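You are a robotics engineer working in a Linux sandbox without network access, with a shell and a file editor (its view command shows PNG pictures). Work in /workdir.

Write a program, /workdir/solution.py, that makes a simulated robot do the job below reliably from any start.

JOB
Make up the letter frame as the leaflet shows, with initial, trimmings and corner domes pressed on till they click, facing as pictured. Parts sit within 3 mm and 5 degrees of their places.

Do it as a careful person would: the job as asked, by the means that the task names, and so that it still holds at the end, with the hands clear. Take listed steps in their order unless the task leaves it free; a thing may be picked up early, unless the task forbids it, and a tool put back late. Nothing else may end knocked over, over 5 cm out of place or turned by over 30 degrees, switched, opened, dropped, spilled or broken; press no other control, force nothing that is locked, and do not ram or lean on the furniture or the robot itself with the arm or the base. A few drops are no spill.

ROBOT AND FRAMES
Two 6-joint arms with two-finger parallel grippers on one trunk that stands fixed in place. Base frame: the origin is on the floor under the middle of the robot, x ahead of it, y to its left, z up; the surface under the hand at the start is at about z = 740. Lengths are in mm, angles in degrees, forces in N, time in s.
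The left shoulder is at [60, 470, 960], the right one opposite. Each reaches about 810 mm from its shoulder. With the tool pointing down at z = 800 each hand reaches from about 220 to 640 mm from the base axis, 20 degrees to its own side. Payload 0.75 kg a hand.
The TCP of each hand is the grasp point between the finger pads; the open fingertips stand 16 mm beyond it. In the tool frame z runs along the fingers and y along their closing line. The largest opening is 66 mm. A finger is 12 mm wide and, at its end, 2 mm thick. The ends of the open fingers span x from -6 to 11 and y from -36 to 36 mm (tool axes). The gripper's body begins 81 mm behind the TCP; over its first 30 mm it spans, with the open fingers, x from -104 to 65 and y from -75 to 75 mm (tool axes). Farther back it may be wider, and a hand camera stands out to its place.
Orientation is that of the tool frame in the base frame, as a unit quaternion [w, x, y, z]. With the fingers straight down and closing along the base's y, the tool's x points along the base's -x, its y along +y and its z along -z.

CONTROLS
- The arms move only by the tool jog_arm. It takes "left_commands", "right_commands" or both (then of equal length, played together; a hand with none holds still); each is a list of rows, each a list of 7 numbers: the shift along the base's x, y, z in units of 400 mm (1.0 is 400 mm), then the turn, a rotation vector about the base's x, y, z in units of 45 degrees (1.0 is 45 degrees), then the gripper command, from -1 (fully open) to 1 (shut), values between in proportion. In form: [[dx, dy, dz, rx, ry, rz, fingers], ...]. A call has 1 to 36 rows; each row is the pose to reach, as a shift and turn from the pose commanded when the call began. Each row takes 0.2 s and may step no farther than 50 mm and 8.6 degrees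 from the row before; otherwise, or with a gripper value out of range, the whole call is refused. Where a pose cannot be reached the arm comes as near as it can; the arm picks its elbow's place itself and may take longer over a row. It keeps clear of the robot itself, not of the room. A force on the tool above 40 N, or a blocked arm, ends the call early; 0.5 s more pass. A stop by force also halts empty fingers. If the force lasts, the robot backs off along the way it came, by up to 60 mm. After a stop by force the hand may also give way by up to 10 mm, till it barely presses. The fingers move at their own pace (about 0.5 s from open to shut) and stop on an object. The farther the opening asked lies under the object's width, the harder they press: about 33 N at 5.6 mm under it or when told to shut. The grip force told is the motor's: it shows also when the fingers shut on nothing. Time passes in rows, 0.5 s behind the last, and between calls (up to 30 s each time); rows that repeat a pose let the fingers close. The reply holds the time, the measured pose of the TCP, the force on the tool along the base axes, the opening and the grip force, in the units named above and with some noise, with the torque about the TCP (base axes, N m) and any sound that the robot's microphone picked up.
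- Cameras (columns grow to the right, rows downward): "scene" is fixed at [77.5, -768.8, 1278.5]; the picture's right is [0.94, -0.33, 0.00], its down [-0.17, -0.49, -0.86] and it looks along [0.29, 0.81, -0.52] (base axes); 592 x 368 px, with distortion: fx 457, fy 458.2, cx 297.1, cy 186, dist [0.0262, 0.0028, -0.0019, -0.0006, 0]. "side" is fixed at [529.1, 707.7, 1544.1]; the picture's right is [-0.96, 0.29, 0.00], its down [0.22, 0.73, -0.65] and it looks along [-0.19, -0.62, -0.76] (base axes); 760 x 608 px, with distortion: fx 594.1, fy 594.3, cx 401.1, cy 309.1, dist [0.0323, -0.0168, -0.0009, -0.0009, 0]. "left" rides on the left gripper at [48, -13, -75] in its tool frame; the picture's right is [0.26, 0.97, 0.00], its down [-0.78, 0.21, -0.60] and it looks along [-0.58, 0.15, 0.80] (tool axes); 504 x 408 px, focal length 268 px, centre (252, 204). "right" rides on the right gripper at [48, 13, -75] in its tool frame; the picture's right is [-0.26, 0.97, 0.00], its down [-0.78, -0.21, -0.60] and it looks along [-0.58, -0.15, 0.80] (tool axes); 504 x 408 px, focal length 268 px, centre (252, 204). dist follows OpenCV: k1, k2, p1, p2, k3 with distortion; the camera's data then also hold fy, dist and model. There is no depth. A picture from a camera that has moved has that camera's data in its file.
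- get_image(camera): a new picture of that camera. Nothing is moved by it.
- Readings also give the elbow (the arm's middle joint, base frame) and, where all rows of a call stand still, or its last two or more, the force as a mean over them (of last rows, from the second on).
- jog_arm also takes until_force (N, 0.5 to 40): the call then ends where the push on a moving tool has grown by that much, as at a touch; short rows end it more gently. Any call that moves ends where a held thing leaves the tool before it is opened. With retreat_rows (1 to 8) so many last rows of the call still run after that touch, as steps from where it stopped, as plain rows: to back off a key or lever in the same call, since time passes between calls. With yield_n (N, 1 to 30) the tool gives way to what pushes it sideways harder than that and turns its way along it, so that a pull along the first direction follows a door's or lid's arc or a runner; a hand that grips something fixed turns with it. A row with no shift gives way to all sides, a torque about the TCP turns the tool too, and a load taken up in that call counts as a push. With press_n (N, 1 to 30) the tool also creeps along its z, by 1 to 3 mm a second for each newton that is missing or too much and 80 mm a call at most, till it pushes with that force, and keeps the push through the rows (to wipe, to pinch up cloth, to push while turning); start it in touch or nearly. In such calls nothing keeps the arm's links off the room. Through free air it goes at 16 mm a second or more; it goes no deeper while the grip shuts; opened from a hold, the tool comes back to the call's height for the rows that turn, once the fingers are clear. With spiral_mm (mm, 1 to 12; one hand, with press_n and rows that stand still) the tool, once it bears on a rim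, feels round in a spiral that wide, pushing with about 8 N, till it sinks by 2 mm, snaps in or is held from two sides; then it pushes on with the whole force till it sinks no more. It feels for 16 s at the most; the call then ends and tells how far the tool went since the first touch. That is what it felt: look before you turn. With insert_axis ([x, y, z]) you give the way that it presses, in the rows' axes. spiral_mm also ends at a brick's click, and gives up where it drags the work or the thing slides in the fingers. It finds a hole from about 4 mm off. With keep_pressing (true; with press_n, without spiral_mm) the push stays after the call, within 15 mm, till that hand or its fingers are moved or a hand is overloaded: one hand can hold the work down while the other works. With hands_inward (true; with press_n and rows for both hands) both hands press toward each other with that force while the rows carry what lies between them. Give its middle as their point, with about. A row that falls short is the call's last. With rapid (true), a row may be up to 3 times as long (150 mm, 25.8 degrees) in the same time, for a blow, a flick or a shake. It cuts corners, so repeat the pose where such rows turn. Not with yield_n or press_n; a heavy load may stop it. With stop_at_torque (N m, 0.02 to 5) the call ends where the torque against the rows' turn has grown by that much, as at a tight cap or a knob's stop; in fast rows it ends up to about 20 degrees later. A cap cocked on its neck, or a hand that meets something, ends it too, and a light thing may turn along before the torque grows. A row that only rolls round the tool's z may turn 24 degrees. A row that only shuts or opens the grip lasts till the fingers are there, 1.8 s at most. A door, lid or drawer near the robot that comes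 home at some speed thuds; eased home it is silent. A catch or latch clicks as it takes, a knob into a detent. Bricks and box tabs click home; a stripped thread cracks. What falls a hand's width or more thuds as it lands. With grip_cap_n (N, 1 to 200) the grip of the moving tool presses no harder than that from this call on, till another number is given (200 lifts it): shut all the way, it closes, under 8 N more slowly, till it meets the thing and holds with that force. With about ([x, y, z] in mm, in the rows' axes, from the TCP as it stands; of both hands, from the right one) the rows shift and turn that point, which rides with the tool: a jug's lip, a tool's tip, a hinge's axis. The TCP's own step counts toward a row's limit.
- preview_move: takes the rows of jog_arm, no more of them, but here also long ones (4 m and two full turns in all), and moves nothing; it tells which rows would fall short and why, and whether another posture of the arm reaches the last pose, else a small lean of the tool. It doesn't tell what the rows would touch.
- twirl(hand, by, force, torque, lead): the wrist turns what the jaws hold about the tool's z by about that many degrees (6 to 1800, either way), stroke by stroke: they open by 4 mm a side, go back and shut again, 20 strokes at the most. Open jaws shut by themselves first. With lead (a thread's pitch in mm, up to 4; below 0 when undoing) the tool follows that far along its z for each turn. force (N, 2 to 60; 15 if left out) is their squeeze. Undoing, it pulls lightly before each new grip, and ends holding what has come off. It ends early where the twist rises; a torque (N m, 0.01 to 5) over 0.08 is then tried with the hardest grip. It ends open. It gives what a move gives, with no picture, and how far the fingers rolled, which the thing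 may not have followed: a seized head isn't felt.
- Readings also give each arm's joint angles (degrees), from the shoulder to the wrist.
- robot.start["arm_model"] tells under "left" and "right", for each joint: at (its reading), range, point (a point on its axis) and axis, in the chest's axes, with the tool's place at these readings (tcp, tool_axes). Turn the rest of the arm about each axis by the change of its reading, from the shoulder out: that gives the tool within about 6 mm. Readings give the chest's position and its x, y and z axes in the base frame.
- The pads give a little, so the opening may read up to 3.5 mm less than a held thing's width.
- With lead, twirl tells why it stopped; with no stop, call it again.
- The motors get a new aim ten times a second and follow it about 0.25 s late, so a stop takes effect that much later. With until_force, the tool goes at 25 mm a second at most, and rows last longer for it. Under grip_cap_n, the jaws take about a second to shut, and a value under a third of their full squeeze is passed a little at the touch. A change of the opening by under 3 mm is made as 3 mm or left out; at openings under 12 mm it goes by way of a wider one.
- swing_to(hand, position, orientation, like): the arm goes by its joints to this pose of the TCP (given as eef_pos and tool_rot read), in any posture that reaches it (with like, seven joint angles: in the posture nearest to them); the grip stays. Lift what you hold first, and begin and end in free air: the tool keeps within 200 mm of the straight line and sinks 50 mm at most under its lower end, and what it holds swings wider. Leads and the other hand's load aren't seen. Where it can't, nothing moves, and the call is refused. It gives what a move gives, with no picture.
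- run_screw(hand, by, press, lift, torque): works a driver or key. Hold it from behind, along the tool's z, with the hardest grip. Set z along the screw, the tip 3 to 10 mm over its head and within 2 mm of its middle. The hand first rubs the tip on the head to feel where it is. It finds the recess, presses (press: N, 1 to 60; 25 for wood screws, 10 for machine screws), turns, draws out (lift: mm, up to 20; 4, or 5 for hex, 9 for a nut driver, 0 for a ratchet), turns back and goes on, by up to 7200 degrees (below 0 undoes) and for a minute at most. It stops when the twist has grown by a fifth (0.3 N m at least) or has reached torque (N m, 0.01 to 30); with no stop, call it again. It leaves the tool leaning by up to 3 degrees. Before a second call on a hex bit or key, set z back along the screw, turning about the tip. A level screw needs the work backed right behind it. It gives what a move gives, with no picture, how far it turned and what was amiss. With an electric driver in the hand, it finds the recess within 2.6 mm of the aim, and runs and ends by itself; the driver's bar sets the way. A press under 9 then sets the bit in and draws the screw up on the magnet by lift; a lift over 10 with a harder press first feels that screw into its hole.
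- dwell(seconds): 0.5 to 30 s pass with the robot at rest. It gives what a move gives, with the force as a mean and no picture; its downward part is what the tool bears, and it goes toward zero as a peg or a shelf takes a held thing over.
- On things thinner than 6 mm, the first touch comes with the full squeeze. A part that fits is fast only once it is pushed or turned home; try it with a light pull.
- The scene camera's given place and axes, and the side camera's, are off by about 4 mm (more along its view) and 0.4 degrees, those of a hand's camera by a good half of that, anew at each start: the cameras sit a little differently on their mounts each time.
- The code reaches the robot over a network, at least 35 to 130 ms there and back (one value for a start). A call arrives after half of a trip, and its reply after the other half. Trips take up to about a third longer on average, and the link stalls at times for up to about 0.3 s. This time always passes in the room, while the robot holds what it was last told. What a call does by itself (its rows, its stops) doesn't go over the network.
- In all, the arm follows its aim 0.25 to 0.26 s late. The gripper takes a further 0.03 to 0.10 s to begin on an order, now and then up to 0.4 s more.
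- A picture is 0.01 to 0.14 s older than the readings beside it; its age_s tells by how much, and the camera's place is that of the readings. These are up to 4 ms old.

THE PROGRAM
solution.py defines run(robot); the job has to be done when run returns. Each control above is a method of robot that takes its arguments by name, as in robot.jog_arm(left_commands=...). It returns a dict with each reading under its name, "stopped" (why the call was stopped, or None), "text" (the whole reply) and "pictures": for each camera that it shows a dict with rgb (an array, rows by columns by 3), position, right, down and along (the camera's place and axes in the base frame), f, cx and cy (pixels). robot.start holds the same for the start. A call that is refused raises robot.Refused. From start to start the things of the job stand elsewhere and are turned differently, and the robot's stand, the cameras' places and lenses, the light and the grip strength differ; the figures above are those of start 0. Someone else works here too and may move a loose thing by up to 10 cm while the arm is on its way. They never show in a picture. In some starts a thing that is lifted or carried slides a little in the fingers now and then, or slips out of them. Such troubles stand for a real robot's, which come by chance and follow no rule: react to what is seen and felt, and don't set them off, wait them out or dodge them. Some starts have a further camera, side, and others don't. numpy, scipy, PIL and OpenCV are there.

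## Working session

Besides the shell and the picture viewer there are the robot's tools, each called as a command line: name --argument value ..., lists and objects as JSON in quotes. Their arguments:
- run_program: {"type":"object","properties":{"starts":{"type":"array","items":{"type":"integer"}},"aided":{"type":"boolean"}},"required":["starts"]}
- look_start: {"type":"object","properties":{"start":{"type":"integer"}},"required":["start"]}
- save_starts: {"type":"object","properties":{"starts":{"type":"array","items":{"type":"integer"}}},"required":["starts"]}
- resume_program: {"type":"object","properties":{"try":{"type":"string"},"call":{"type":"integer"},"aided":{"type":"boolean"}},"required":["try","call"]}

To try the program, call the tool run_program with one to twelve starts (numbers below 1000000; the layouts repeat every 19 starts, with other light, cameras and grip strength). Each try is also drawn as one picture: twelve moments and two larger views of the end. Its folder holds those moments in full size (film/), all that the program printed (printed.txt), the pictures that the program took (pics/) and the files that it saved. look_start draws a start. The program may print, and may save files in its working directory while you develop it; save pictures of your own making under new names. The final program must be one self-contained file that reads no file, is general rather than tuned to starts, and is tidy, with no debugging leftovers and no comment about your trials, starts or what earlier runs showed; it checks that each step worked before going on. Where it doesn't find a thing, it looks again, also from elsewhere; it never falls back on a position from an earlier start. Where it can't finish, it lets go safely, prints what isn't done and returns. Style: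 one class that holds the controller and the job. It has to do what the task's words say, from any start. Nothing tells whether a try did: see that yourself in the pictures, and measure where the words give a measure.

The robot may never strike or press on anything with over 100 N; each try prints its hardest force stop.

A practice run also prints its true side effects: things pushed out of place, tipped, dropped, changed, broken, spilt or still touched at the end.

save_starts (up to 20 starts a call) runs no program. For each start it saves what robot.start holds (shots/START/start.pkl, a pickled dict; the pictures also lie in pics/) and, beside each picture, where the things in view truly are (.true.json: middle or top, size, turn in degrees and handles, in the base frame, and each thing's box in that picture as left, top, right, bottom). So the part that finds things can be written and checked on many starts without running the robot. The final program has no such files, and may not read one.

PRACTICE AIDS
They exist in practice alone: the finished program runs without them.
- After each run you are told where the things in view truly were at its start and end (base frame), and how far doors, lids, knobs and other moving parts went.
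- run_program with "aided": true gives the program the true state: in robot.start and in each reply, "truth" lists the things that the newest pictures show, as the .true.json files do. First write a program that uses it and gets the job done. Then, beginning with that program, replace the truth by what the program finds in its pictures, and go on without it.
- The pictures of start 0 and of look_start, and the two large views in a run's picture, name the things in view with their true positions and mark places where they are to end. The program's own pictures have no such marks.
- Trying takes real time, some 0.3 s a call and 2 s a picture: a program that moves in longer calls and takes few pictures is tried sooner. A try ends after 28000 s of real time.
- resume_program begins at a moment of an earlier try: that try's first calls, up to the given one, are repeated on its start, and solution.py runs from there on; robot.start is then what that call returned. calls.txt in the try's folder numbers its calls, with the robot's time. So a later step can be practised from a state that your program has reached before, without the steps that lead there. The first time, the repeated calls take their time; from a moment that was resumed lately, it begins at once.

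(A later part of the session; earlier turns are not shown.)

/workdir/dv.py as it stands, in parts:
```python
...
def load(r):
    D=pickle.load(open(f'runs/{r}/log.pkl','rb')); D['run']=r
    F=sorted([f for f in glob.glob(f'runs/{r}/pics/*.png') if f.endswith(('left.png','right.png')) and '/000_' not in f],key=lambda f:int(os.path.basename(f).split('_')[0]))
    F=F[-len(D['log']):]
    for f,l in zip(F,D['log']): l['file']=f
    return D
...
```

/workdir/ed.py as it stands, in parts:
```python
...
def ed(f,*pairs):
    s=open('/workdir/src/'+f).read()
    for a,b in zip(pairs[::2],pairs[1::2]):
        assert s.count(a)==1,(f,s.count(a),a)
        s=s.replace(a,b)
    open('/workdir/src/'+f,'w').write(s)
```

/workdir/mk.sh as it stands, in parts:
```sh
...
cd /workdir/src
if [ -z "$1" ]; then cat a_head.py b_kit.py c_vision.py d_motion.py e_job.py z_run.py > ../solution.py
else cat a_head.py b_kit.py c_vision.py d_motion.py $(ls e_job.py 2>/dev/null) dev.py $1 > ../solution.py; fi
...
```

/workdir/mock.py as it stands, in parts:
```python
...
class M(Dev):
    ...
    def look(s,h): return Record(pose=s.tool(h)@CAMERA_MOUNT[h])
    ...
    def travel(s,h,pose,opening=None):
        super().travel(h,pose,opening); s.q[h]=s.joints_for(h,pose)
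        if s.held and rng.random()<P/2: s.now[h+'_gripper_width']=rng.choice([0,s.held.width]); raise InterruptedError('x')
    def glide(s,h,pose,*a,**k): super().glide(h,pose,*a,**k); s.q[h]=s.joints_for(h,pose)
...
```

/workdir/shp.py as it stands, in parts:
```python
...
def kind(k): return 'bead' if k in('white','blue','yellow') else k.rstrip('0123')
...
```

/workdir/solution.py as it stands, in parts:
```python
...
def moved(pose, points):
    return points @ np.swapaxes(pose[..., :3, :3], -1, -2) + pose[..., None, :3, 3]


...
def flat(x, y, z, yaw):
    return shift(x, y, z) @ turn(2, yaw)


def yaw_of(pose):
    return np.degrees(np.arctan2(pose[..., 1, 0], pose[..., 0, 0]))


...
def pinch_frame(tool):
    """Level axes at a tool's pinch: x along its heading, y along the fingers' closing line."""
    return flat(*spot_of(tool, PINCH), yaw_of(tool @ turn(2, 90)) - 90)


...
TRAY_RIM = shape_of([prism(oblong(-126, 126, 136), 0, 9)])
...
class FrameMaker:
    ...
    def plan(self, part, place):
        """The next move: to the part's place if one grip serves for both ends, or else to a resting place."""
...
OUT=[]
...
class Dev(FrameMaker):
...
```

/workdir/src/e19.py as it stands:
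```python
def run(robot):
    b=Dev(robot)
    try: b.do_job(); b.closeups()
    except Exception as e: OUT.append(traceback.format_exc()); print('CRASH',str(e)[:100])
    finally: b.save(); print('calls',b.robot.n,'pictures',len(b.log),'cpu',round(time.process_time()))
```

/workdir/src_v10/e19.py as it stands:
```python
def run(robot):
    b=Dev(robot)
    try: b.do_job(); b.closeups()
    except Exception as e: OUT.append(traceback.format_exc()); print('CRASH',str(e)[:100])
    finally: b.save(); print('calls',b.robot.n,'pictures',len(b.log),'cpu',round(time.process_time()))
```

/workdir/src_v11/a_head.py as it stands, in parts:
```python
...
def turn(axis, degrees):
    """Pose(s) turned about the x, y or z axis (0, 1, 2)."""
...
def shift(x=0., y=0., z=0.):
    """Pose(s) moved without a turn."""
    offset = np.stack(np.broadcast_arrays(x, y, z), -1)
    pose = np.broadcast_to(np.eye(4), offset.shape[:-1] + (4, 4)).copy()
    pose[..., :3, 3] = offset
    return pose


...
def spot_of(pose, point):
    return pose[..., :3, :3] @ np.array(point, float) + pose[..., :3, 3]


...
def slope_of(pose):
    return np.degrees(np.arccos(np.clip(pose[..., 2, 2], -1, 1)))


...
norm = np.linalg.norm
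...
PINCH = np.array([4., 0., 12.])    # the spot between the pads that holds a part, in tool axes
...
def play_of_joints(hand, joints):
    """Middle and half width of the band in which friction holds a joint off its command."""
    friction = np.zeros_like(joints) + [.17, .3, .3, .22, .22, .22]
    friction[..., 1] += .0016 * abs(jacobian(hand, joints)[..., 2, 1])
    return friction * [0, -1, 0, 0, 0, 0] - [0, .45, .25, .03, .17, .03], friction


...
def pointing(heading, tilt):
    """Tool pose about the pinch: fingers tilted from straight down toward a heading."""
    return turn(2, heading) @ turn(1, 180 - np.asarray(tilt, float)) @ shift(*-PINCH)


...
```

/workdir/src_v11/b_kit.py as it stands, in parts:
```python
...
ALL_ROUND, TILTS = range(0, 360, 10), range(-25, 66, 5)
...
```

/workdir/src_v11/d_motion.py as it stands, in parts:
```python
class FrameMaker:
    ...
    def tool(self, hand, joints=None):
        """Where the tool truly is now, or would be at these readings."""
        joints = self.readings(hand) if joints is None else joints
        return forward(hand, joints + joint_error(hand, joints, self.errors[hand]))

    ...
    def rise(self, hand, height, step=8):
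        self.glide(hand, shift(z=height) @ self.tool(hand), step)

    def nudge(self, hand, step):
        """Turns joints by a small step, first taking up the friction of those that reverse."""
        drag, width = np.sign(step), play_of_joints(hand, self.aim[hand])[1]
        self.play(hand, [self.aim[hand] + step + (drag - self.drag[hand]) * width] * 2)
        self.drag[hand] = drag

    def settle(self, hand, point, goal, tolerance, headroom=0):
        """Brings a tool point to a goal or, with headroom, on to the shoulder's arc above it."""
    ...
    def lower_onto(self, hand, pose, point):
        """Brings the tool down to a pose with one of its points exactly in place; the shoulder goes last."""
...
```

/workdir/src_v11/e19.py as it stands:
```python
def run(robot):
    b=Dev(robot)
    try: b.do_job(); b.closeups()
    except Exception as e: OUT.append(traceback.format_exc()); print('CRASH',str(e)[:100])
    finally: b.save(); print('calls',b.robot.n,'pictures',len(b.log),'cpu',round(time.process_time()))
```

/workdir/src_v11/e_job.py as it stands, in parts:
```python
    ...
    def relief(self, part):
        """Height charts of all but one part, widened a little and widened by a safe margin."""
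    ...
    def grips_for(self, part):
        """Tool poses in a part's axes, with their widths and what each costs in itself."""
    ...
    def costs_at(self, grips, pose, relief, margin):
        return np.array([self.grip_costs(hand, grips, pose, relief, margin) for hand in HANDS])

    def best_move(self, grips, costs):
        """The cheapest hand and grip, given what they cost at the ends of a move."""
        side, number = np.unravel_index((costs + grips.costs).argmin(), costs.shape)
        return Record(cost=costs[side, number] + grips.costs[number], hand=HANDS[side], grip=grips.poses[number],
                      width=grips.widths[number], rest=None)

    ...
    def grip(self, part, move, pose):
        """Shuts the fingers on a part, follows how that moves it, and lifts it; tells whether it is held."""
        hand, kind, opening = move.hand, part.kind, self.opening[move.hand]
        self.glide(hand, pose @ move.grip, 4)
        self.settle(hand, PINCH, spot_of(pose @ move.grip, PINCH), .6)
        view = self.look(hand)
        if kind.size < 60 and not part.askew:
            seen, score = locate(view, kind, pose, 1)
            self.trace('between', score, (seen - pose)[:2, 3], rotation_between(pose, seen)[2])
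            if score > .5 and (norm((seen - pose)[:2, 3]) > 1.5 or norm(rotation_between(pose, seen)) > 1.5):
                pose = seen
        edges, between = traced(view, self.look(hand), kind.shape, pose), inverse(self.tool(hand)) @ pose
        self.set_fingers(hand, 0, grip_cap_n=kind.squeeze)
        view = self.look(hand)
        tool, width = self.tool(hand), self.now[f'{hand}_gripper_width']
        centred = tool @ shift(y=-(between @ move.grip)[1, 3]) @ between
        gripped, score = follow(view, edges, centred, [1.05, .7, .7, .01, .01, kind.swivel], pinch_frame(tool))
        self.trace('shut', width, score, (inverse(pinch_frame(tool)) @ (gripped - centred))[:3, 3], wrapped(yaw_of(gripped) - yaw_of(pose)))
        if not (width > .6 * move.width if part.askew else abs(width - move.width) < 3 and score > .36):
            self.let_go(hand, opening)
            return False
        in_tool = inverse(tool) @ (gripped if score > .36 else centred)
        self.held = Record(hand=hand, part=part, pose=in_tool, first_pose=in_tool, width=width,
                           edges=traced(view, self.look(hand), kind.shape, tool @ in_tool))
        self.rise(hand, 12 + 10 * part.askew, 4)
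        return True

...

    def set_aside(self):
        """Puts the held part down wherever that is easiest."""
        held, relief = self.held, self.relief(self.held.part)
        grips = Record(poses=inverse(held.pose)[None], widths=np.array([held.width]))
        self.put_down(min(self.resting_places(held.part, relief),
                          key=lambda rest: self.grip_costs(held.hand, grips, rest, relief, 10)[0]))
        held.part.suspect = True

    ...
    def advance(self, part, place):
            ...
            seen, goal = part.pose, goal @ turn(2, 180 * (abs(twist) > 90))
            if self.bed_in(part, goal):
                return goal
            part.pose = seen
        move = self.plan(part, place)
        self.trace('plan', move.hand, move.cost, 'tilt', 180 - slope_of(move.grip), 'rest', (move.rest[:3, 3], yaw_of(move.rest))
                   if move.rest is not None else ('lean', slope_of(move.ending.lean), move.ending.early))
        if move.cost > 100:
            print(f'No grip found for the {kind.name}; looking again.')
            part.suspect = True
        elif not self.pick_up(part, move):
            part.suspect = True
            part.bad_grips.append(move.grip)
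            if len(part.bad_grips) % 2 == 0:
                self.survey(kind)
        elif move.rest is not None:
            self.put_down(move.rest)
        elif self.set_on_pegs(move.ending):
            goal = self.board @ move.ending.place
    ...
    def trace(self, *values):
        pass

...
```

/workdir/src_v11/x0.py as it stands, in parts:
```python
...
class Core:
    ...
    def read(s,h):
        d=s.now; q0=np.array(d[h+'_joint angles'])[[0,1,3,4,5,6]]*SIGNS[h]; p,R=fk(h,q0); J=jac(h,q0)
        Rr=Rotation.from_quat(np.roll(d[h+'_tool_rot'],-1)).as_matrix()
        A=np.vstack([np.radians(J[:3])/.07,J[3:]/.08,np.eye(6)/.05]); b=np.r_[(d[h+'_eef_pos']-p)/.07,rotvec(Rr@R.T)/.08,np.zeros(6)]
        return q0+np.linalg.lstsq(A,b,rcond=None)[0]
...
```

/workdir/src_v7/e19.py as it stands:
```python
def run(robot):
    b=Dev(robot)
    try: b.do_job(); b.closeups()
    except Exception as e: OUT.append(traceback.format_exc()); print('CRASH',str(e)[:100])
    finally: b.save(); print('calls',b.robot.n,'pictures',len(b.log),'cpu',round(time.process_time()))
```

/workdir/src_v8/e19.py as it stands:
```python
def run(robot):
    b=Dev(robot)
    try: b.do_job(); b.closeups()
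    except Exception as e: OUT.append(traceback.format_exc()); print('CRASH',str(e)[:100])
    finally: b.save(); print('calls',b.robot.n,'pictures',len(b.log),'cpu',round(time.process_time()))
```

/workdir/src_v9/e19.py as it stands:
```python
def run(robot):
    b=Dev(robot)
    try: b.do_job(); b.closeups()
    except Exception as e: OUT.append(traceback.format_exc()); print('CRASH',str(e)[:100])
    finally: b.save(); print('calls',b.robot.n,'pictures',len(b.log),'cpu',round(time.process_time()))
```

```bash
cd /workdir; cat src/b_kit.py
```

```text
# ---------------------------------------------------------------- the kit
# Board axes: u to the right and v away from the robot, from the middle of its top face.
# A part's axes are those of the board once it faces as pictured, from the middle of its underside.

def circle(radius, z, u=0., v=0., count=24):
    angles = np.arange(count) * 2 * np.pi / count
    return np.c_[u + radius * np.cos(angles), v + radius * np.sin(angles), z + 0 * angles]


def lathe(*profile, u=0., v=0.):
    return np.vstack([circle(radius, z, u, v) for radius, z in profile])


def ball(radius, z, v=0.):
    return lathe(*[(radius * np.cos(a), z + radius * np.sin(a)) for a in np.radians(range(-60, 90, 20))], v=v)


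def level_loop(corners, z):
    return np.c_[np.array(corners, float), np.full(len(corners), z)]


def prism(corners, low, high):
    return np.vstack([level_loop(corners, low), level_loop(corners, high)])


def oblong(left, right, half_width):
    return [(left, -half_width), (right, -half_width), (right, half_width), (left, half_width)]


def shape_of(solids, sheets=(), marks=(), tops=(), dotted=False):
    """Convex solids and thin sheets make up the silhouette; marks (loops) and tops (solids) lie on it."""
    return Record(solids=list(solids), sheets=list(sheets), marks=list(marks), tops=list(tops), dotted=dotted,
                  edges=None)


def rose_shape(radii, heights, bud):
    rim = circle(np.array(radii), np.array(heights), count=len(radii))
    blossom = np.vstack([lathe((7.5, 8), (min(radii) - .5, 10.5)), lathe(*bud, u=-.5)])
    return shape_of([lathe((7.5, 0), (7.5, 8)), blossom], [rim])


def moulding_shape(length, lap):
    """A strip with a hole in each half-lapped end; lap gives the heights of those ends."""
    end = length / 2
    steps = np.linspace(22 - end, end - 22, 5)
    body = [prism(oblong(left, right, 11), 0, 12) for left, right in zip(steps, steps[1:])]
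    laps = [prism(oblong(side * end, side * (end - 22), 11), *lap) for side in (1, -1)]
    top = end if lap[1] == 12 else end - 22
    holes = [circle(2.8, lap[1], side * (end - 11)) for side in (1, -1)]
    return shape_of(body + laps, marks=[level_loop(oblong(-top, top, 11), 12)] + holes)


LARGE_ROSE = rose_shape(
    [16.6, 15.8, 15.5, 16.3, 16.4, 16.3, 16.6, 16.6, 15, 12.8, 14.6, 15.2, 15.8, 16.1, 16.3, 16.1, 15.3, 13.8, 13.6,
     15, 16.5, 17.6, 18.4, 19, 18.7, 18, 16.1, 15.4, 15.7, 15.7, 15.5, 15.2, 15.1, 14.3, 14, 16.1, 17.2, 17.9, 17.9,
     17.3],
    [13.4, 13.1, 11.8, 10.8, 10.9, 12.5, 14.4, 14.9, 13.9, 12.6, 12.4, 13.3, 13.8, 13.5, 12.9, 12.7, 12.5, 11.9, 11.3,
     11.4, 11.5, 11.7, 12.5, 13.1, 13, 12.9, 12.4, 11.9, 12.8, 14.2, 15.1, 15.2, 15.2, 14.5, 12.3, 11.1, 12.6, 14.2,
     14.4, 13.7],
    [(12, 17.3), (5, 21)])
MEDIUM_ROSE = rose_shape(
    [14.4, 15.7, 16.4, 16.4, 16, 15.6, 14.7, 14.8, 16, 16.2, 15.7, 14.7, 13.9, 13.3, 12.2, 12.9, 14.3, 15.3, 16.2, 17,
     17.1, 16.3, 14.9, 12.8, 13.4, 15.4, 16.9, 17.1, 16.6, 16.3, 16.1, 14.7, 13.9, 15.2, 16, 16.3, 16.4, 16.2, 15.2,
     13.9],
    [11.1, 11.7, 12.5, 12.9, 12.9, 13, 12.5, 11.1, 11.1, 11.7, 11.9, 11.9, 11.9, 12.1, 11.8, 10.7, 10.6, 11.5, 12.5,
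     13.3, 13.8, 13.8, 13.4, 12.6, 11.6, 11.4, 12.1, 12.9, 13.6, 14, 13.9, 13, 11.7, 11.9, 12.5, 12.6, 12.5, 12.3, 12,
     11.6],
    [(9.3, 18), (3, 19.5)])
SMALL_ROSE = rose_shape(
    [12.2, 10.9, 12.4, 13.5, 13.9, 13.7, 13.5, 13.4, 13, 11.9, 10.5, 11.7, 13.2, 14.1, 14.3, 14, 13.4, 12.7, 11.9,
     12.2, 13.2, 13.7, 13.9, 13.8, 13.3, 12.4, 13.6, 14.1, 13.8, 13.9, 14.1, 14, 13.7, 12.3, 11.9, 12.9, 13.2, 13.3,
     13.3, 13],
    [12.2, 11.8, 11.3, 11.3, 11.3, 11.6, 12.4, 13, 12.7, 11.7, 10.9, 11.1, 12, 12.9, 13.3, 13.6, 13.6, 13.6, 13.2,
     12.4, 12, 12.2, 12.5, 12.6, 12.4, 12, 11.5, 11.6, 11.6, 11.3, 11.4, 12, 12.4, 11.9, 11, 10.9, 11, 11.2, 11.6,
     12],
    [(10, 15.5), (6, 18.5)])
LEAF = np.array([(2, 5.1, 9.4), (5.6, 12.3, 10.3), (10.2, 15.3, 11.1), (16.7, 16.6, 11.9), (21.9, 17.1, 12.5),
                 (19.5, 10.3, 11.6), (16.5, 5.5, 11.4), (19.9, 4.5, 13.2)])
SPRIG = shape_of([lathe((7.4, 0), (7.4, 9)), ball(5.7, 12.2)],
                 [np.vstack([LEAF, (27.4, 0, 14.7), LEAF[::-1] * [1, -1, 1]])], tops=[ball(5.7, 12.2)])
WING, *PEARLS = [np.c_[loop, 9.8 + .32 * np.array(loop)[:, 0]] for loop in [
    [(3, 5.3), (5.3, 10.1), (9.7, 12.8), (13.7, 14.3), (17.3, 14.2), (19.3, 12.2), (19.3, 9.4), (17.6, 5.8),
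     (13.7, 2.8), (8.4, -.4), (11.6, -3.8), (14.1, -7.4), (13.9, -10.6), (11.5, -12.2), (8, -11.4), (4.3, -9),
     (3.1, -6.1)],
    *[circle(1.1, 0, u, v)[:, :2] for u, v in ((12.4, 11.1), (15.8, 11.6), (16.3, 8), (10.9, -9))]]]
BUTTERFLY = shape_of([lathe((7.3, 0), (7.3, 9)), np.vstack([ball(2.3, 11.1, 12.5), ball(1.5, 11.1, -10.1)])],
                     [WING, WING * [-1, 1, 1]], [loop * [side, 1, 1] for loop in [WING] + PEARLS for side in (1, -1)])
BEAD_TOP = 11.8
BEAD = shape_of([lathe((8.7, 0), (8.8, 10.3), (7.6, BEAD_TOP))])
DOME = shape_of([lathe((8, 0), (8, 8), (7, 10.5), (4.1, 12.2), (1, 13))])
CARD = shape_of([prism(oblong(-29, 29, 42), 0, 4)], marks=[circle(2.4, 4, -15, v) for v in (22, -22)])
K_ARM = np.array([(-7, 0), (-2.3, 0), (24, 34), (6, 34), (-7, 15.2)])
INITIAL = shape_of([prism(part, 0, 12) for part in (oblong(-23.1, -7, 34), K_ARM, K_ARM * [1, -1])], dotted=True)
LETTER_PRINTS = """
|                     |                     |    .....            |
|    .+++             |                     |    .###+.    .++.   |
|    .##+             |                     |     +##+      ++.   |
|    .##+             |     ......+++.      |     .##+      +.    |
|    .##+             |    ...    .+#++     |      ###.    .+     |
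|    .##+             |    ..      +###.    |      +##+    +.     |
|    .##+             |            .###.    |      +##+   .+      |
|    .##+             |            .###.    |      .###.  +.      |
|    .##+     .+..    |            .###.    |      .###. .+       |
|    .##+     .+.     |            .###.    |       +##+ ..       |
|    .##+     ..      |      ......+###.    |       .###++        |
|    .##+    ..       |    .+++.   .###.    |       .+###.        |
|    .##+   ..        |   .##+.    .###.    |        +##+         |
|    .##+  .++        |   +##+     .###.    |        .##.         |
|    .##+..+##.       |  .###+     .###+    |         #+          |
|    .###+..##+.      |  .###+     .###+    |         +.          |
|    .##+.  .##+      |  .###+     .###+    |        ..           |
|    .+#+    +##.     |   +###.    .###+    |        +.           |
|    .##+    .##+     |   .+##+.....+##+.   |  .    ..            |
|    .##+     +##+    |    ..++..   .....   |  +.  ..             |
|    .+#+.    +##+.   |                     |  .+++.              |
|     ....    .....   |                     |                     |
|                     |                     |                     |"""    # in cells of 0.5 mm
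LETTERS = {letter: np.float32([[' .+#'.index(cell) for cell in row.split('|')[column]]
                               for row in LETTER_PRINTS.splitlines()[1:]]) for column, letter in enumerate('kay', 1)}


def kind_of(name, shape, tint, leeway, grips, **traits):
    """A sort of part. A grip is a spot (u, v, height), its width, its headings, its tilts and a toll.

    Rough grips are not steady enough to set it on its pegs. The tint is its colour against the
    board's green, within a leeway. It looks the same after a turn by its period. It is gripped with
    the fingertips at least so far over its underside (clearance), at one of its rolls and with at
    most this squeeze, may swivel so far in that grip, and is pressed at one of its crowns. The pegs
    that take it stand so high; it may go on to them leaning about the x axis of its hinge, and then
    turns by a share of that lean (veer) as it rights itself. Holes are given where there are two.
    """
    corners = np.vstack(shape.solids + shape.sheets)
    usual = dict(period=360, clearance=2., squeeze=22, swivel=3, clicks=True, peg=7, letter=None, leans=[0],
                 hinge=np.eye(4), crowns=[(0, 0, corners[:, 2].max())], size=2 * norm(corners[:, :2], axis=1).max(),
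                 veer=0, rough_grips=[], rolls=[0], holes=[])
    return Record(name=name, shape=shape, corners=corners, tint=np.array(tint), leeway=np.array(leeway),
                  grips=grips, **{**usual, **traits})


ALL_ROUND, TILTS = range(0, 360, 10), range(-25, 66, 5)


def round_kind(name, shape, width, tint, leeway, widest_at=0, **traits):
    return kind_of(name, shape, tint, leeway, [((0, 0, widest_at), width, ALL_ROUND, TILTS, 0)], **traits)


def stem_grips(headings):
    """Grips on the sprig's stem from behind its leaves."""
    return [(spot_of(turn(2, heading), (-4.5 - abs(heading) / 20, 0, 0)), 14, [heading], tilts,
             toll + (heading / 8) ** 2)
            for heading in headings for tilts, toll in ((range(10, 41, 5), 0), ((0, 45, 50), 6))]


def moulding_kind(name, length, lap):
    grips = [((share * length, 0, 0), 21.5, (0, 180), TILTS, 0) for share in (-.38, -.3, -.2, -.1, 0, .1, .2, .3, .38)]
    return kind_of(name, moulding_shape(length, lap), (.115, .57, .03), (.035, .045, .4), grips,
                   period=180, squeeze=30, clicks=False, peg=19 - lap[0], leans=range(-28, 29, 4),
                   hinge=shift(z=lap[0]), crowns=[(side * (length / 2 - 30), 0, 12) for side in (1, -1)],
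                   holes=[(side * (length / 2 - 11), 0, lap[0]) for side in (1, -1)])


KINDS = {kind.name: kind for kind in [
    kind_of('card', CARD, (.615, -.335, -.15), (.08, .15, .35),
            [((0, v, 0), 57.5, (90, 270), TILTS, 0) for v in range(-30, 31, 15)], clearance=-1., squeeze=12,
            clicks=False, peg=11, leans=range(0, 13, 4), hinge=flat(-15, 0, 0, -90), rolls=range(-8, 9, 4),
            crowns=[(-15, 10, 4), (-15, -10, 4)], holes=[(-15, 22, 0), (-15, -22, 0)]),
    kind_of('initial', INITIAL, (.53, .215, -.54), (.12, .1, .35),
            [((-10.5, 0, 0), 25.5, (90, 270), TILTS, 0), ((-8.5, 22.6, 0), 38, (53, 233), TILTS, 3),
             ((-8.5, -22.6, 0), 38, (127, 307), TILTS, 3)], squeeze=30, crowns=[(-15, 0, 12)],
            holes=[(-15, 22, 0), (-15, -22, 0)]),
    moulding_kind('long moulding', 230, (0, 6)),
    moulding_kind('short moulding', 180, (6, 12)),
    kind_of('butterfly', BUTTERFLY, (.71, -.39, -.5), (.1, .25, .35),
            [((0, 1.5, 13.5), 25.5, (0, 180), range(-15, 31, 5), 0), ((0, 1.5, 13.5), 25.5, (0, 180), (35, 40), 4),
             ((2.7, 1, 15), 40.5, (128, 308), TILTS, 2), ((-2.7, 1, 15), 40.5, (52, 232), TILTS, 2)],
            rough_grips=[((0, 10.8, 16), 39, (90, 270), TILTS, 3)], crowns=[(0, 0, 13)]),
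    kind_of('leaf sprig', SPRIG, (-.075, -.105, -.31), (.05, .08, .3), stem_grips([0]),
            rough_grips=stem_grips([-20, -15, -10, -5, 5, 10, 15, 20]), clearance=1., squeeze=26,
            leans=range(-12, 13, 4), veer=.25),
    round_kind('small rose', SMALL_ROSE, 21.5, (-.28, .445, -.67), (.15, .08, .5), widest_at=11),
    round_kind('medium rose', MEDIUM_ROSE, 23.5, (.6, .575, -.6), (.17, .08, .5), widest_at=11),
    round_kind('large rose', LARGE_ROSE, 27, (.28, .24, -.25), (.07, .12, .4), widest_at=11),
    round_kind('blue bead', BEAD, 17, (-.085, .735, -.08), (.08, .08, .35), squeeze=30, swivel=.01, letter='y'),
    round_kind('white bead', BEAD, 17, (.2, .475, .22), (.06, .08, .25), squeeze=30, swivel=.01, letter='a'),
    round_kind('yellow bead', BEAD, 17, (.33, -.05, .04), (.09, .3, .2), squeeze=30, swivel=.01, letter='k'),
    round_kind('corner dome', DOME, 15, (.45, -.25, -.62), (.1, .25, .4), squeeze=30, swivel=.01, period=0,
               leans=(0, 5, 10))]}

# The leaflet's steps: each part's place (u, v, height, turn) on the board.
STEPS = [('card', 0, 18, 0, 0), ('initial', 0, 18, 4, 0),
         ('yellow bead', -30, -47, 0, 0), ('white bead', 0, -47, 0, 0), ('blue bead', 30, -47, 0, 0),
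         ('large rose', 67, 43, 0, 0), ('small rose', 50, 8, 0, 0), ('medium rose', 74, -19, 0, 0),
         ('small rose', -52, -4, 0, 0), ('large rose', -67, -43, 0, 0),
         ('butterfly', -62, 40, 0, 0), ('leaf sprig', 59, -50, 0, 0),
         ('long moulding', 0, 79, 0, 0), ('long moulding', 0, -79, 0, 0),
         ('short moulding', -104, 0, 0, 90), ('short moulding', 104, 0, 0, 90),
         *[('corner dome', u, v, 12, 0) for v in (79, -79) for u in (-104, 104)]]
TABLE_TOP, TRAY_FLOOR, BOARD_TOP, RISER_TOP = 740., 744., 748., 750.
BOARD_SIZE = (230, 180)
PEGS = np.array([(u, v, 4) for _, u, v, _, _ in STEPS[2:12]] + [(-15, 40, 5.9), (-15, -4, 5.9)])    # their middles
PINS = [(u, v) for _, u, v, _, _ in STEPS[-4:]]
TRAY = kind_of('tray', shape_of([prism(oblong(-115, 115, 125), 0, 0)]), (.245, .585, -.76), (.05, .06, .35), [],
               period=180)
TRAY_RIM = shape_of([prism(oblong(-126, 126, 136), 0, 9)])
RISER = shape_of([prism(oblong(-20, 20, 32), -10, -2)])
TABLE = shape_of([prism([(-425, -245), (600, -245), (600, 240), (-425, 240)], -48, -8)])
BOARD = shape_of([prism(oblong(-115, 115, 90), -8, 0)])
HOLDERS = shape_of([prism(np.sign(pin) * np.array(oblong(88, 134, 23)) + [0, 1.08 * pin[1]], -8, -1) for pin in PINS])
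PIN_IN_HOLE = shape_of([lathe((3.2, 0), (3.2, .05)), lathe((2.5, 0), (2.5, 6), (1.5, 7))])
BACKGROUNDS = np.array([(0, 0, 0), (.165, .505, -.15), TRAY.tint])    # tints of board, table and tray
CARRY_HEIGHT = 44    # over the board; clears everything that lies on the table
MAP_CORNER, MAP_SIZE = np.array([150., -700.]), np.array([640, 1400])


def peg_shape(u, v, height, radius=2.):
    return shape_of([lathe((radius, 0), (radius, height - radius), (.3 * radius, height), u=u, v=v)])


def joined(shapes, poses):
    return shape_of(*[[moved(pose, piece) for shape, pose in zip(shapes, poses) for piece in getattr(shape, sort)]
                      for sort in ('solids', 'sheets', 'marks', 'tops')])


NEARBY = shift([0, 1.5, -1.5, 0, 0], [0, 0, 0, 1.5, -1.5])    # where a fit is started from
PRESS_OFFSETS = [(0, 0), (1.7, 0), (-1.7, 0), (.5, 1.7), (.5, -1.7)]    # along and across the hand's heading


def likeliest_entry(misses):
    """The offset at which to try a peg next, given where the part bore on it and whether it began to sink there."""
    offsets = np.array(list(product(np.arange(-5, 5.1, .5), repeat=2)))
    odds = (1 + (norm(offsets, axis=1) / 2.8) ** 2) ** -3
    for spot, caught in misses:
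        distance = norm(offsets - spot, axis=1)
        near = np.exp(-(distance / 2.1) ** 4)
        odds *= (1 - .8 * np.exp(-(distance / 1.2) ** 4)) * (.15 + (near if caught else 1 - near))
    return offsets[np.argmax(np.exp(-norm(offsets[:, None] - offsets, axis=-1) ** 2) @ odds)]


def footing(part):
    """For a large part that stands on an edge, axes on that edge with x the way it has to fall; else None."""
    if part.kind.size < 60 or not 60 < slope_of(part.pose) < 120:
        return None
    down = turn(2, lowest_side(part.pose))
    return down @ shift((part.kind.corners @ down[:3, 0]).max()) @ turn(1, 90) @ turn(0, 180)


def ways_to_rest(part):
    """How a part may be put down: level or, to right it, so that it falls flat or lies on a side for a new grip."""
    foot = footing(part)
    if foot is not None:
        return [foot @ turn(1, -48) @ inverse(foot)]
    if part.kind.size > 60 or slope_of(part.pose) < 45:
        return [np.eye(4)]
    down = lowest_side(part.pose)
    down += min((wrapped(heading - down, 180) for grip in part.kind.grips for heading in grip[2]), key=abs)
    sides = down + np.array([0, 0, 0, 90, 180, 270])
    ways = turn(2, sides) @ turn(1, [0, 20, 90, 90, 90, 90]) @ turn(2, -sides)
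    return shift(z=-moved(ways, part.kind.corners)[..., 2].min(1)) @ ways


def face_grips(kind, foot):
    """Grips on the top and the underside of a part that stands on an edge."""
    spots = moved(inverse(foot), np.array([*kind.crowns, np.mean(kind.crowns, 0)]) * [1, 1, .5])
    x, y, z, heading, tilt = np.array([(*spot, *angles) for spot, *angles in product(spots, (90, 270), TILTS)]).T
    return Record(poses=foot @ flat(x, y, np.maximum(z, 16), heading) @ pointing(0, tilt), rough=1,
                  widths=np.full(len(x), kind.crowns[0][2]), costs=(tilt / 30) ** 2 + (y / 45) ** 2)
```

```bash
cd /workdir; cat > /tmp/ed1.py <<'EOF'
from ed import ed
ed('a_head.py', "[.17, .3, .3, .22, .22, .22]", "[.135, .3, .3, .22, .22, .22]")
ed('b_kit.py', """    turns by a share of that lean (veer) as it rights itself. Holes are given where there are two.
""", """    turns by a share of that lean (veer) as it rights itself. Holes are given where there are two,
    and a lever (a spot on either flank) where it can be pushed round.
""", "veer=0, rough_grips=[], rolls=[0], holes=[])", "veer=0, rough_grips=[], rolls=[0], holes=[], lever=None)",
"leans=range(-12, 13, 4), veer=.25),", "leans=range(-12, 13, 4), veer=.25, lever=(16.5, 16.5, 9)),")
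ed('e_job.py', """        self.glide(hand, pose @ move.grip, 4)
        self.settle(hand, PINCH, spot_of(pose @ move.grip, PINCH), .6)
        view = self.look(hand)
""", """        goal = spot_of(pose @ move.grip, PINCH)
        self.glide(hand, pose @ move.grip, 4)
        for _ in range(3):
            self.settle(hand, PINCH, goal, .6)
            self.nudge(hand, np.zeros(6))    # joints creep on at the edge of their friction
            view = self.look(hand)
            self.trace('pinch off', spot_of(self.tool(hand), PINCH) - goal)
            if norm(spot_of(self.tool(hand), PINCH) - goal) < 1.5:
                break
""",
"""    def set_aside(self):
""", """    def push_round(self, part):
        \"\"\"Turns a part that no grip reaches by pushing its lever round with the shut fingertips, if that helps.\"\"\"
        heading, tilt = np.array(list(product(ALL_ROUND, range(0, 66, 5)))).T
        pushes = Record(poses=pointing(heading, tilt), widths=0 * tilt, costs=(tilt / 25) ** 2)
        grips, moves = self.grips_for(part), []
        others, everything = self.relief(part), self.relief(Record(**vars(part)))
        for way, twist in product((1, -1), (45, 75, 105)):
            lever = np.multiply(part.kind.lever, (1, -way, 1))
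            arc = shift(*spot_of(part.pose @ turn(2, way * np.arange(-45, twist, 15)), lever).T)
            costs = [self.costs_at(pushes, spot, others, 0) for spot in arc[1::2]]
            move = self.best_move(pushes, np.max(costs + [self.costs_at(pushes, arc[0], everything, 0)], 0))
            move.cost += self.best_move(grips, self.costs_at(grips, part.pose @ turn(2, way * twist), others, 14)).cost
            self.trace('push option', way * twist, move.hand, move.cost, 180 - slope_of(move.grip))
            moves.append((move, arc @ move.grip))
        move, path = min(moves, key=lambda pair: pair[0].cost)
        if move.cost < 100:
            self.travel(move.hand, shift(z=30) @ path[0], 0)
            self.lower_onto(move.hand, path[0], PINCH)
            for pose in (*path[1:], path[-3]):
                self.glide(move.hand, pose, 3)
            self.rise(move.hand, 35)

    def set_aside(self):
""",
"""            print(f'No grip found for the {kind.name}; looking again.')
            part.suspect = True
""", """            print(f'No grip found for the {kind.name} as it lies.')
            if kind.lever and part.suspect and not part.askew:
                self.push_round(part)
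            part.suspect = True
""")
EOF
cp /tmp/ed1.py ed1_tmp.py; python3 ed1_tmp.py; rm ed1_tmp.py; cat mock.py | head -60; grep -n "^115[0-9] \|^114[7-9] " runs/051_start410/calls.txt | cut -c1-100
```

```text
# exercises the control flow with stubbed vision and a rigid fake arm
import sys,random,plans
src=open('solution.py').read(); exec(src)
rng=np.random.default_rng(int(sys.argv[2])); P=float(sys.argv[3])
def flaky(pose): return (pose@flat(0,0,0,rng.normal()*1.5), .3 if rng.random()<P else .9)
locate=lambda v,k,p,l: flaky(p); follow=lambda v,s,p,sp,f:(p,.9); traced=lambda v,t,s,p:s; measure=lambda v,k,p: flaky(p)
best_fit=lambda v,s,st,*a: flaky(st[0]); measure_askew=lambda v,k,p:(p@shift(z=3)@turn(0,rng.choice([0,30]) if k.size<60 else 0),.8)
mosaic=lambda *a: Record(grid=np.zeros((3,3,2)),free=np.ones((3,3),np.float32),corner=np.zeros(2),pitch=2.,tints=np.zeros((3,3,3))); best_match=lambda *a:(0,0,0,0)
S=pickle.load(open('shots/0/start.pkl','rb'))
class R:
    start=S; Refused=KeyError
    def dwell(s,**k): return S
class M(Dev):
    def __init__(s):
        s.q={h:backward(h,shift(290,400*SIDE[h],900)@pointing(0,0)) for h in HANDS}; super().__init__(R()); s.now=dict(S); s.floor=None
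        b=plans.scene(int(sys.argv[1])); s.board,s.tray,s.right_limit=b.board,b.tray,b.right_limit; s.parts=b.parts
        for p in s.parts: p.kind=KINDS[p.kind.name]
        s.open_view={h:make_view(S['pictures'][h],np.eye(4),CAMERA_MOUNT[h],66) for h in HANDS}
    def readings(s,h): return s.q[h]
    def note(s,r): pass
    def prepare(s): pass
    def anchored(s,v): return v
    def survey(s,k=None): s.surveys+=1; return True
    def look(s,h): return Record(pose=s.tool(h)@CAMERA_MOUNT[h])
    def swing(s,h,j): s.q[h]=j
    def travel(s,h,pose,opening=None):
        super().travel(h,pose,opening); s.q[h]=s.joints_for(h,pose)
        if s.held and rng.random()<P/2: s.now[h+'_gripper_width']=rng.choice([0,s.held.width]); raise InterruptedError('x')
    def glide(s,h,pose,*a,**k): super().glide(h,pose,*a,**k); s.q[h]=s.joints_for(h,pose)
    def grip(s,part,move,pose): s.w=move.width; return super().grip(part,move,pose)
    def set_fingers(s,h,o,**k): s.now[h+'_gripper_width']=getattr(s,'w',0)
    def bear_down(s,h,point,forces,floor,pivots=(),depth=0):
        z=spot_of(s.tool(h),point)[2]; s.pp=point
        if len(forces)>3 and rng.random()<.6: s.clicked=True
        return z if len(forces)<2 or rng.random()<P else floor
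FrameMaker.play=lambda s,h,path,opening=None,**k: (np.minimum(path,JOINT_CEILING),s.aim.__setitem__(h,path[-1]))
m=M()
if len(sys.argv)>4: (sprigs(m) if sys.argv[4]=='s' else drops(m,range(20),1))
else: m.do_job(); m.closeups()
open('mock.txt','w').write('\n'.join(OUT))
1147:1147 1779.5 s get_image
1148:1148 1781.1 s jog_arm
1149:1149 1783.3 s jog_arm
1150:1150 1787.7 s jog_arm
1151:1151 1788.5 s swing_to
1152:1152 1789.5 s dwell
1153:1153 1790.5 s dwell
1154:1154 1790.6 s get_image
1155:1155 1796.4 s jog_arm
1156:1156 1797.4 s dwell
1157:1157 1797.5 s get_image
1158:1158 1805.3 s jog_arm
1159:1159 1807.6 s jog_arm
```

```bash
cd /workdir; ./mk.sh e19.py; cat > t146.py <<'EOF'
import pickle,time
exec(open('solution.py').read())
S=pickle.load(open('shots/0/start.pkl','rb'))
class R: start=S; Refused=KeyError
D=pickle.load(open('runs/051_start410/log.pkl','rb')); l=[x for x in D['log'] if x['n']>1170][0]
b=Dev(R()); b.errors=D['errors']; b.board=D['board']; b.tray=l['tray']; b.riser=l['riser']; b.right_limit=moved(b.tray,TRAY_RIM.solids[0])[:,1].min()-10
for p,(_,pose,done) in zip(b.parts,l['parts']): p.pose,p.done=pose,done
print('tray',b.tray[:3,3],yaw_of(b.tray)); print([(p.kind.name,p.pose[:2,3].round()) for p in b.parts if not p.done])
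b.travel=lambda h,p,o=None: print('travel',h,spot_of(p,PINCH),yaw_of(pinch_frame(p)),180-slope_of(p))
b.lower_onto=lambda *a: None; b.glide=lambda h,p,*a: print('  glide',spot_of(p,PINCH)); b.rise=lambda *a:None
part=b.parts[11]
for yaw in (-82,-130,180,120,80):
    part.pose=flat(*part.pose[:3,3],yaw); OUT.clear(); t=time.time(); print('yaw',yaw,'plan',b.plan(part,flat(59,-50,0,0)).cost); b.push_round(part); print('\n'.join(OUT),time.time()-t)
EOF
python3 t146.py
```

```text
tray [ 570. -304.  744.] 90.07795583964797
[('leaf sprig', array([ 667., -220.])), ('long moulding', array([556., 312.])), ('long moulding', array([586., 174.])), ('short moulding', array([580., 390.])), ('short moulding', array([478., 234.])), ('corner dome', array([ 602., -334.])), ('corner dome', array([ 478., -226.])), ('corner dome', array([ 486., -396.])), ('corner dome', array([ 540., -280.]))]
yaw -82 plan 331.70787034942674
travel right [ 644.34 -223.04  783.  ] 20.0 30.0
  glide [ 645.97 -228.91  753.  ]
  glide [ 649.06 -234.16  753.  ]
  glide [ 653.4  -238.43  753.  ]
  glide [ 658.7  -241.43  753.  ]
  glide [ 664.6  -242.96  753.  ]
  glide [ 670.69 -242.9   753.  ]
  glide [ 676.56 -241.28  753.  ]
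  glide [ 681.81 -238.18  753.  ]
  glide [ 686.08 -233.84  753.  ]
  glide [ 676.56 -241.28  753.  ]
0 push option 45 right 6.49 25.00
0 push option 75 right 2.91 25.00
0 push option 105 right 2.89 30.00
0 push option -45 right 307.98 30.00
0 push option -75 right 307.97 30.00
0 push option -105 right 307.97 30.00 0.6539492607116699
yaw -130 plan 331.6989164719678
travel right [ 649.57 -204.8   783.  ] 20.0 25.0
  glide [ 646.3  -209.94  753.  ]
  glide [ 644.47 -215.74  753.  ]
  glide [ 644.2  -221.83  753.  ]
  glide [ 645.52 -227.78  753.  ]
  glide [ 648.33 -233.18  753.  ]
  glide [ 652.45 -237.67  753.  ]
  glide [ 657.58 -240.95  753.  ]
  glide [ 663.39 -242.78  753.  ]
  glide [ 669.48 -243.04  753.  ]
  glide [ 657.58 -240.95  753.  ]
0 push option 45 right 304.81 25.00
0 push option 75 right 140.43 25.00
0 push option 105 right 3.88 25.00
0 push option -45 right 307.44 30.00
0 push option -75 right 307.55 30.00
0 push option -105 right 307.56 30.00 0.583167552947998
yaw 180 plan 331.6892461911988
travel right [ 667.45 -243.13  783.  ] 20.0 25.0
  glide [ 661.41 -242.34  753.  ]
  glide [ 655.78 -240.01  753.  ]
  glide [ 650.95 -236.3   753.  ]
  glide [ 647.24 -231.46  753.  ]
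  glide [ 644.91 -225.84  753.  ]
  glide [ 644.11 -219.8   753.  ]
  glide [ 644.91 -213.76  753.  ]
  glide [ 647.24 -208.13  753.  ]
  glide [ 650.95 -203.3   753.  ]
  glide [ 644.91 -213.76  753.  ]
0 push option 45 right 307.40 30.00
0 push option 75 right 307.41 30.00
0 push option 105 right 307.41 30.00
0 push option -45 right 304.94 25.00
0 push option -75 right 204.82 25.00
0 push option -105 right 4.74 25.00 0.5865983963012695
yaw 120 plan 331.81326176644797
travel right [ 647.24 -231.46  783.  ] 20.0 25.0
  glide [ 644.91 -225.84  753.  ]
  glide [ 644.11 -219.8   753.  ]
  glide [ 644.91 -213.76  753.  ]
  glide [ 647.24 -208.13  753.  ]
  glide [ 650.95 -203.3   753.  ]
  glide [ 655.78 -199.59  753.  ]
  glide [ 661.41 -197.26  753.  ]
  glide [ 650.95 -203.3   753.  ]
0 push option 45 right 308.15 30.00
0 push option 75 right 308.01 30.00
0 push option 105 right 308.02 30.00
0 push option -45 right 4.74 25.00
0 push option -75 right 2.85 25.00
0 push option -105 right 3.00 30.00 0.6400036811828613
yaw 80 plan 32.793636234941964
travel right [ 644.47 -215.74  783.  ] 20.0 25.0
  glide [ 646.3  -209.94  753.  ]
  glide [ 649.57 -204.8   753.  ]
  glide [ 654.06 -200.68  753.  ]
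  glide [ 659.46 -197.87  753.  ]
  glide [ 665.41 -196.55  753.  ]
  glide [ 654.06 -200.68  753.  ]
0 push option 45 right 308.07 30.00
0 push option 75 right 308.06 30.00
0 push option 105 right 307.94 30.00
0 push option -45 right 3.17 25.00
0 push option -75 right 3.75 35.00
0 push option -105 right 5.44 35.00 0.6211183071136475
```

```bash
cd /workdir; python3 resume2.py 051_start410:1154:11:13 051_start410:1113:11:12
```

```text
051_start410 1790.6 [(11, 'leaf sprig'), (12, 'long moulding'), (13, 'long moulding')]
051_start410 1730.2 [(11, 'leaf sprig'), (12, 'long moulding'), (13, 'long moulding')]
```

resume_program --try "051_start410" --call 1154

```text
start 410: the program ran to its end; ended at 2268 s after 265 calls; force stops 0; side effects: none; picture: runs/052_start410/film.png
truly, at the start (base frame, mm): long moulding middle [591.0, 177.0, 746.0], turned -6.0 degrees; short moulding middle [477.0, 236.0, 746.0], turned -1.0 degrees; long moulding middle [551.0, 315.0, 746.0], turned -5.0 degrees; short moulding middle [576.0, 395.0, 746.0], turned -5.0 degrees; mount card middle [430.0, 58.0, 752.0], turned 6.0 degrees; dotted initial middle [420.0, -83.0, 746.0], turned -45.0 degrees; corner dome middle [479.0, -221.0, 751.0], turned -87.0 degrees; corner dome middle [487.0, -395.0, 751.0], turned -87.0 degrees; corner dome middle [542.0, -276.0, 751.0], turned -87.0 degrees; corner dome middle [604.0, -332.0, 751.0], turned -87.0 degrees; large rose middle [602.0, -274.0, 755.0], turned -87.0 degrees; large rose middle [484.0, -337.0, 755.0], turned -17.0 degrees; small rose middle [539.0, -218.0, 753.0], turned -57.0 degrees; small rose middle [667.0, -387.0, 753.0], turned 53.0 degrees; medium rose middle [547.0, -392.0, 754.0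], turned -77.0 degrees; leaf sprig middle [667.0, -219.0, 753.0], turned -37.0 degrees
truly, at the end (base frame, mm): long moulding middle [667.0, 20.0, 754.0], turned -90.0 degrees; short moulding middle [477.0, 236.0, 746.0], turned -1.0 degrees; long moulding middle [551.0, 315.0, 746.0], turned -5.0 degrees; short moulding middle [576.0, 395.0, 746.0], turned -5.0 degrees; mount card middle [606.0, 20.0, 750.0], turned -90.0 degrees; dotted initial middle [607.0, 20.0, 758.0], turned -90.0 degrees; corner dome middle [480.0, -221.0, 751.0], turned -87.0 degrees; corner dome middle [488.0, -395.0, 751.0], turned -87.0 degrees; corner dome middle [543.0, -276.0, 751.0], turned -87.0 degrees; corner dome middle [605.0, -331.0, 751.0], turned -87.0 degrees; large rose middle [632.0, -47.0, 759.0], turned -90.0 degrees; large rose middle [546.0, 87.0, 759.0], turned -89.0 degrees; small rose middle [597.0, -30.0, 757.0], turned -91.0 degrees; small rose middle [585.0, 72.0, 757.0], turned -90.0 degrees; medium rose middle [570.0, -54.0, 758.0], turned -90.0 degrees; leaf sprig middle [539.0, -49.0, 757.0], turned -90.0 degrees
No grip found for the leaf sprig as it lies.
No grip found for the leaf sprig as it lies.
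calls 265 pictures 41 cpu 49
```

```bash
cd /workdir; cut -c1-200 runs/052_start410/trace.txt | head -70
```

```text
8 ===== leaf sprig [59.0 -50.0] cpu 1
11 inspect leaf sprig 0.54 0.79 [667.5 -219.8 744.0] -82.20 [0.0 -0.2]
11 plan left 331.71 tilt 10.00 rest ([389.1 3.0 740.0] -105.43)
14 inspect leaf sprig 0.55 0.80 [667.3 -219.9 744.0] -82.19 [-0.2 -0.1]
21 askew 0.77 [667.4 -220.0 743.4] 0.84 -0.68
21 upright 0.77
21 inspect leaf sprig 0.52 0.78 [667.9 -220.0 744.0] -82.04 [0.5 -0.1]
21 inspect leaf sprig 0.52 0.81 [667.9 -219.2 744.0] -82.31 [0.6 0.7]
21 truth ()
21 plan left 331.71 tilt 10.00 rest ([389.1 3.0 740.0] -105.43)
21 push option 45 right 6.92 25.00
21 push option 75 right 2.96 25.00
21 push option 105 right 2.92 30.00
21 push option -45 right 308.02 30.00
21 push option -75 right 308.02 30.00
21 push option -105 right 308.01 30.00
43 inspect leaf sprig 0.56 0.82 [680.0 -222.7 744.0] 30.40 [12.1 -3.5]
50 askew 0.77 [680.0 -222.6 743.8] 0.35 -0.24
50 upright 0.76
50 inspect leaf sprig 0.51 0.30 [686.3 -212.9 744.0] 34.26 [6.3 9.8]
50 inspect leaf sprig 0.54 0.81 [680.0 -222.8 744.0] 30.05 [-0.1 -0.1]
50 truth ()
50 plan right 29.38 tilt 30.00 rest ([388.9 -27.0 740.0] -15.43)
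53 above right 0.83 [-0.1 -0.2] -0.17
60    push -1.7/4 -1.8/5 -1.2/2 side [1.1 -0.1]
60 rise -0.70
69 pinch off [0.6 0.5 0.4]
69 between 0.77 [0.2 0.3] 0.12
74 shut 13.80 0.70 [-0.2 -0.2 0.1] -0.05
80 hover 0.69 [-0.1 0.0] 0.15 0.04 13.80
87    push -0.6/6 -0.6/7 -0.2/2 side [0.0 -1.1]
87 down 1.59
92 inspect leaf sprig 0.57 0.86 [390.0 -28.0 740.0] -15.32 [1.1 -1.0]
92 plan left 24.07 tilt 40.00 rest (lean 12.00 True)
96 above left 0.55 [1.3 1.3] -0.56
104    push -0.1/6 0.0/3 side [0.1 -0.1]
104 rise 2.21
114 pinch off [-0.3 -0.6 0.2]
114 between 0.77 [-0.1 -0.4] -2.87
119 shut 13.80 0.68 [0.3 0.2 -0.1] 0.60
126 hover 0.72 [-0.1 0.0] 0.07 -0.27 13.80
137    push 0.0/8 0.4/1 side [0.0 -0.8]
138 felt 2.24 0.80 [-1.6 -0.4]
140 hover 0.71 [-0.1 0.0] 0.03 0.06 13.80
144 at [-0.1 0.4 -0.9]
149    push -0.9/6 -1.3/3 -2.1/6 -3.9/5 -3.5/1 side [0.5 -1.3]
149 set 0.00 0.00 2.18 False
153 unsure 0.54 [2.0 0.5 0.0] -2.02
158 placed 0.63 [0.2 -0.0 0.0] 0.24
   >> 171 heard: snap
172    push -0.4/7 -1.7/10 1.1/1 side [1.7 1.2]
172 pressed right 0.94 0.67 [0.7 -0.2] (0 0) True
176 placed 0.61 [0.5 0.4 1.5] 0.51
176 ===== long moulding [0.0 79.0] cpu 43
181 inspect long moulding 0.76 0.84 [593.5 173.5 740.0] 173.58 [7.5 -0.5]
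181 plan left 46.76 tilt 35.00 rest (lean 24.00 True)
184 above left 0.62 [0.2 0.4] -0.34
191    push -0.1/10 0.6/3 side [0.7 -1.1]
191 rise 0.50
200 pinch off [0.6 0.2 0.5]
205 shut 20.80 0.68 [-0.1 -0.2 0.2] 0.18
212 hover 0.69 [0.0 0.0] -0.04 0.20 20.80
219    push -0.4/10 -0.1/2 side [1.4 -0.2]
220 felt 0.77
222 hover 0.68 [0.1 1.1] -0.72 0.06 20.80
234 at [-0.8 -0.5 -1.6]
238    push -0.9/6 -1.9/6 -2.5/6 -2.3/1 side [1.7 -0.7]
238 set 0.00 0.00 14.83 False
249 bedded 0.74 [-0.7 0.1 -0.3 -0.7 -0.2 -0.7] 0.26
```

```bash
cd /workdir; python3 - <<'EOF'
from ed import ed
ed('e_job.py', """            move.cost += self.best_move(grips, self.costs_at(grips, part.pose @ turn(2, way * twist), others, 14)).cost
""", """            gripping = self.best_move(grips, self.costs_at(grips, part.pose @ turn(2, way * twist), others, 14))
            move.cost += gripping.cost + twist / 40
""")
EOF
./mk.sh e19.py; timeout 250 python3 mock.py 11 2 .15; grep -c . mock.txt; grep -n "Traceback\|Error" mock.txt | head; python3 t146.py | grep -v glide | head -12; ./mk.sh; python3 strip.py; python3 -c "import ast;ast.parse(open('solution.py').read())"; grep -n "trace\|open(\|pickle" solution.py; wc -l solution.py; cp solution.py final_v12.py; cp -r src src_v12
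```

```text
x
The frame is made up.
495
tray [ 570. -304.  744.] 90.07795583964797
[('leaf sprig', array([ 667., -220.])), ('long moulding', array([556., 312.])), ('long moulding', array([586., 174.])), ('short moulding', array([580., 390.])), ('short moulding', array([478., 234.])), ('corner dome', array([ 602., -334.])), ('corner dome', array([ 478., -226.])), ('corner dome', array([ 486., -396.])), ('corner dome', array([ 540., -280.]))]
yaw -82 plan 331.70787034942674
travel right [ 644.34 -223.04  783.  ] 20.0 25.0
0 push option 45 right 7.62 25.00
0 push option 75 right 4.78 25.00
0 push option 105 right 5.51 30.00
0 push option -45 right 309.10 30.00
0 push option -75 right 309.85 30.00
0 push option -105 right 310.59 30.00 0.49384045600891113
yaw -130 plan 331.6989164719678
travel right [ 649.57 -204.8   783.  ] 20.0 25.0
647:def traced(view, twin, shape, pose):
817:    """Finds a traced shape again after it may have slid or turned; also gives a score up to 1."""
1567:        edges, between = traced(view, self.look(hand), kind.shape, pose), inverse(self.tool(hand)) @ pose
1578:                           edges=traced(view, self.look(hand), kind.shape, tool @ in_tool))
1910 solution.py
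```

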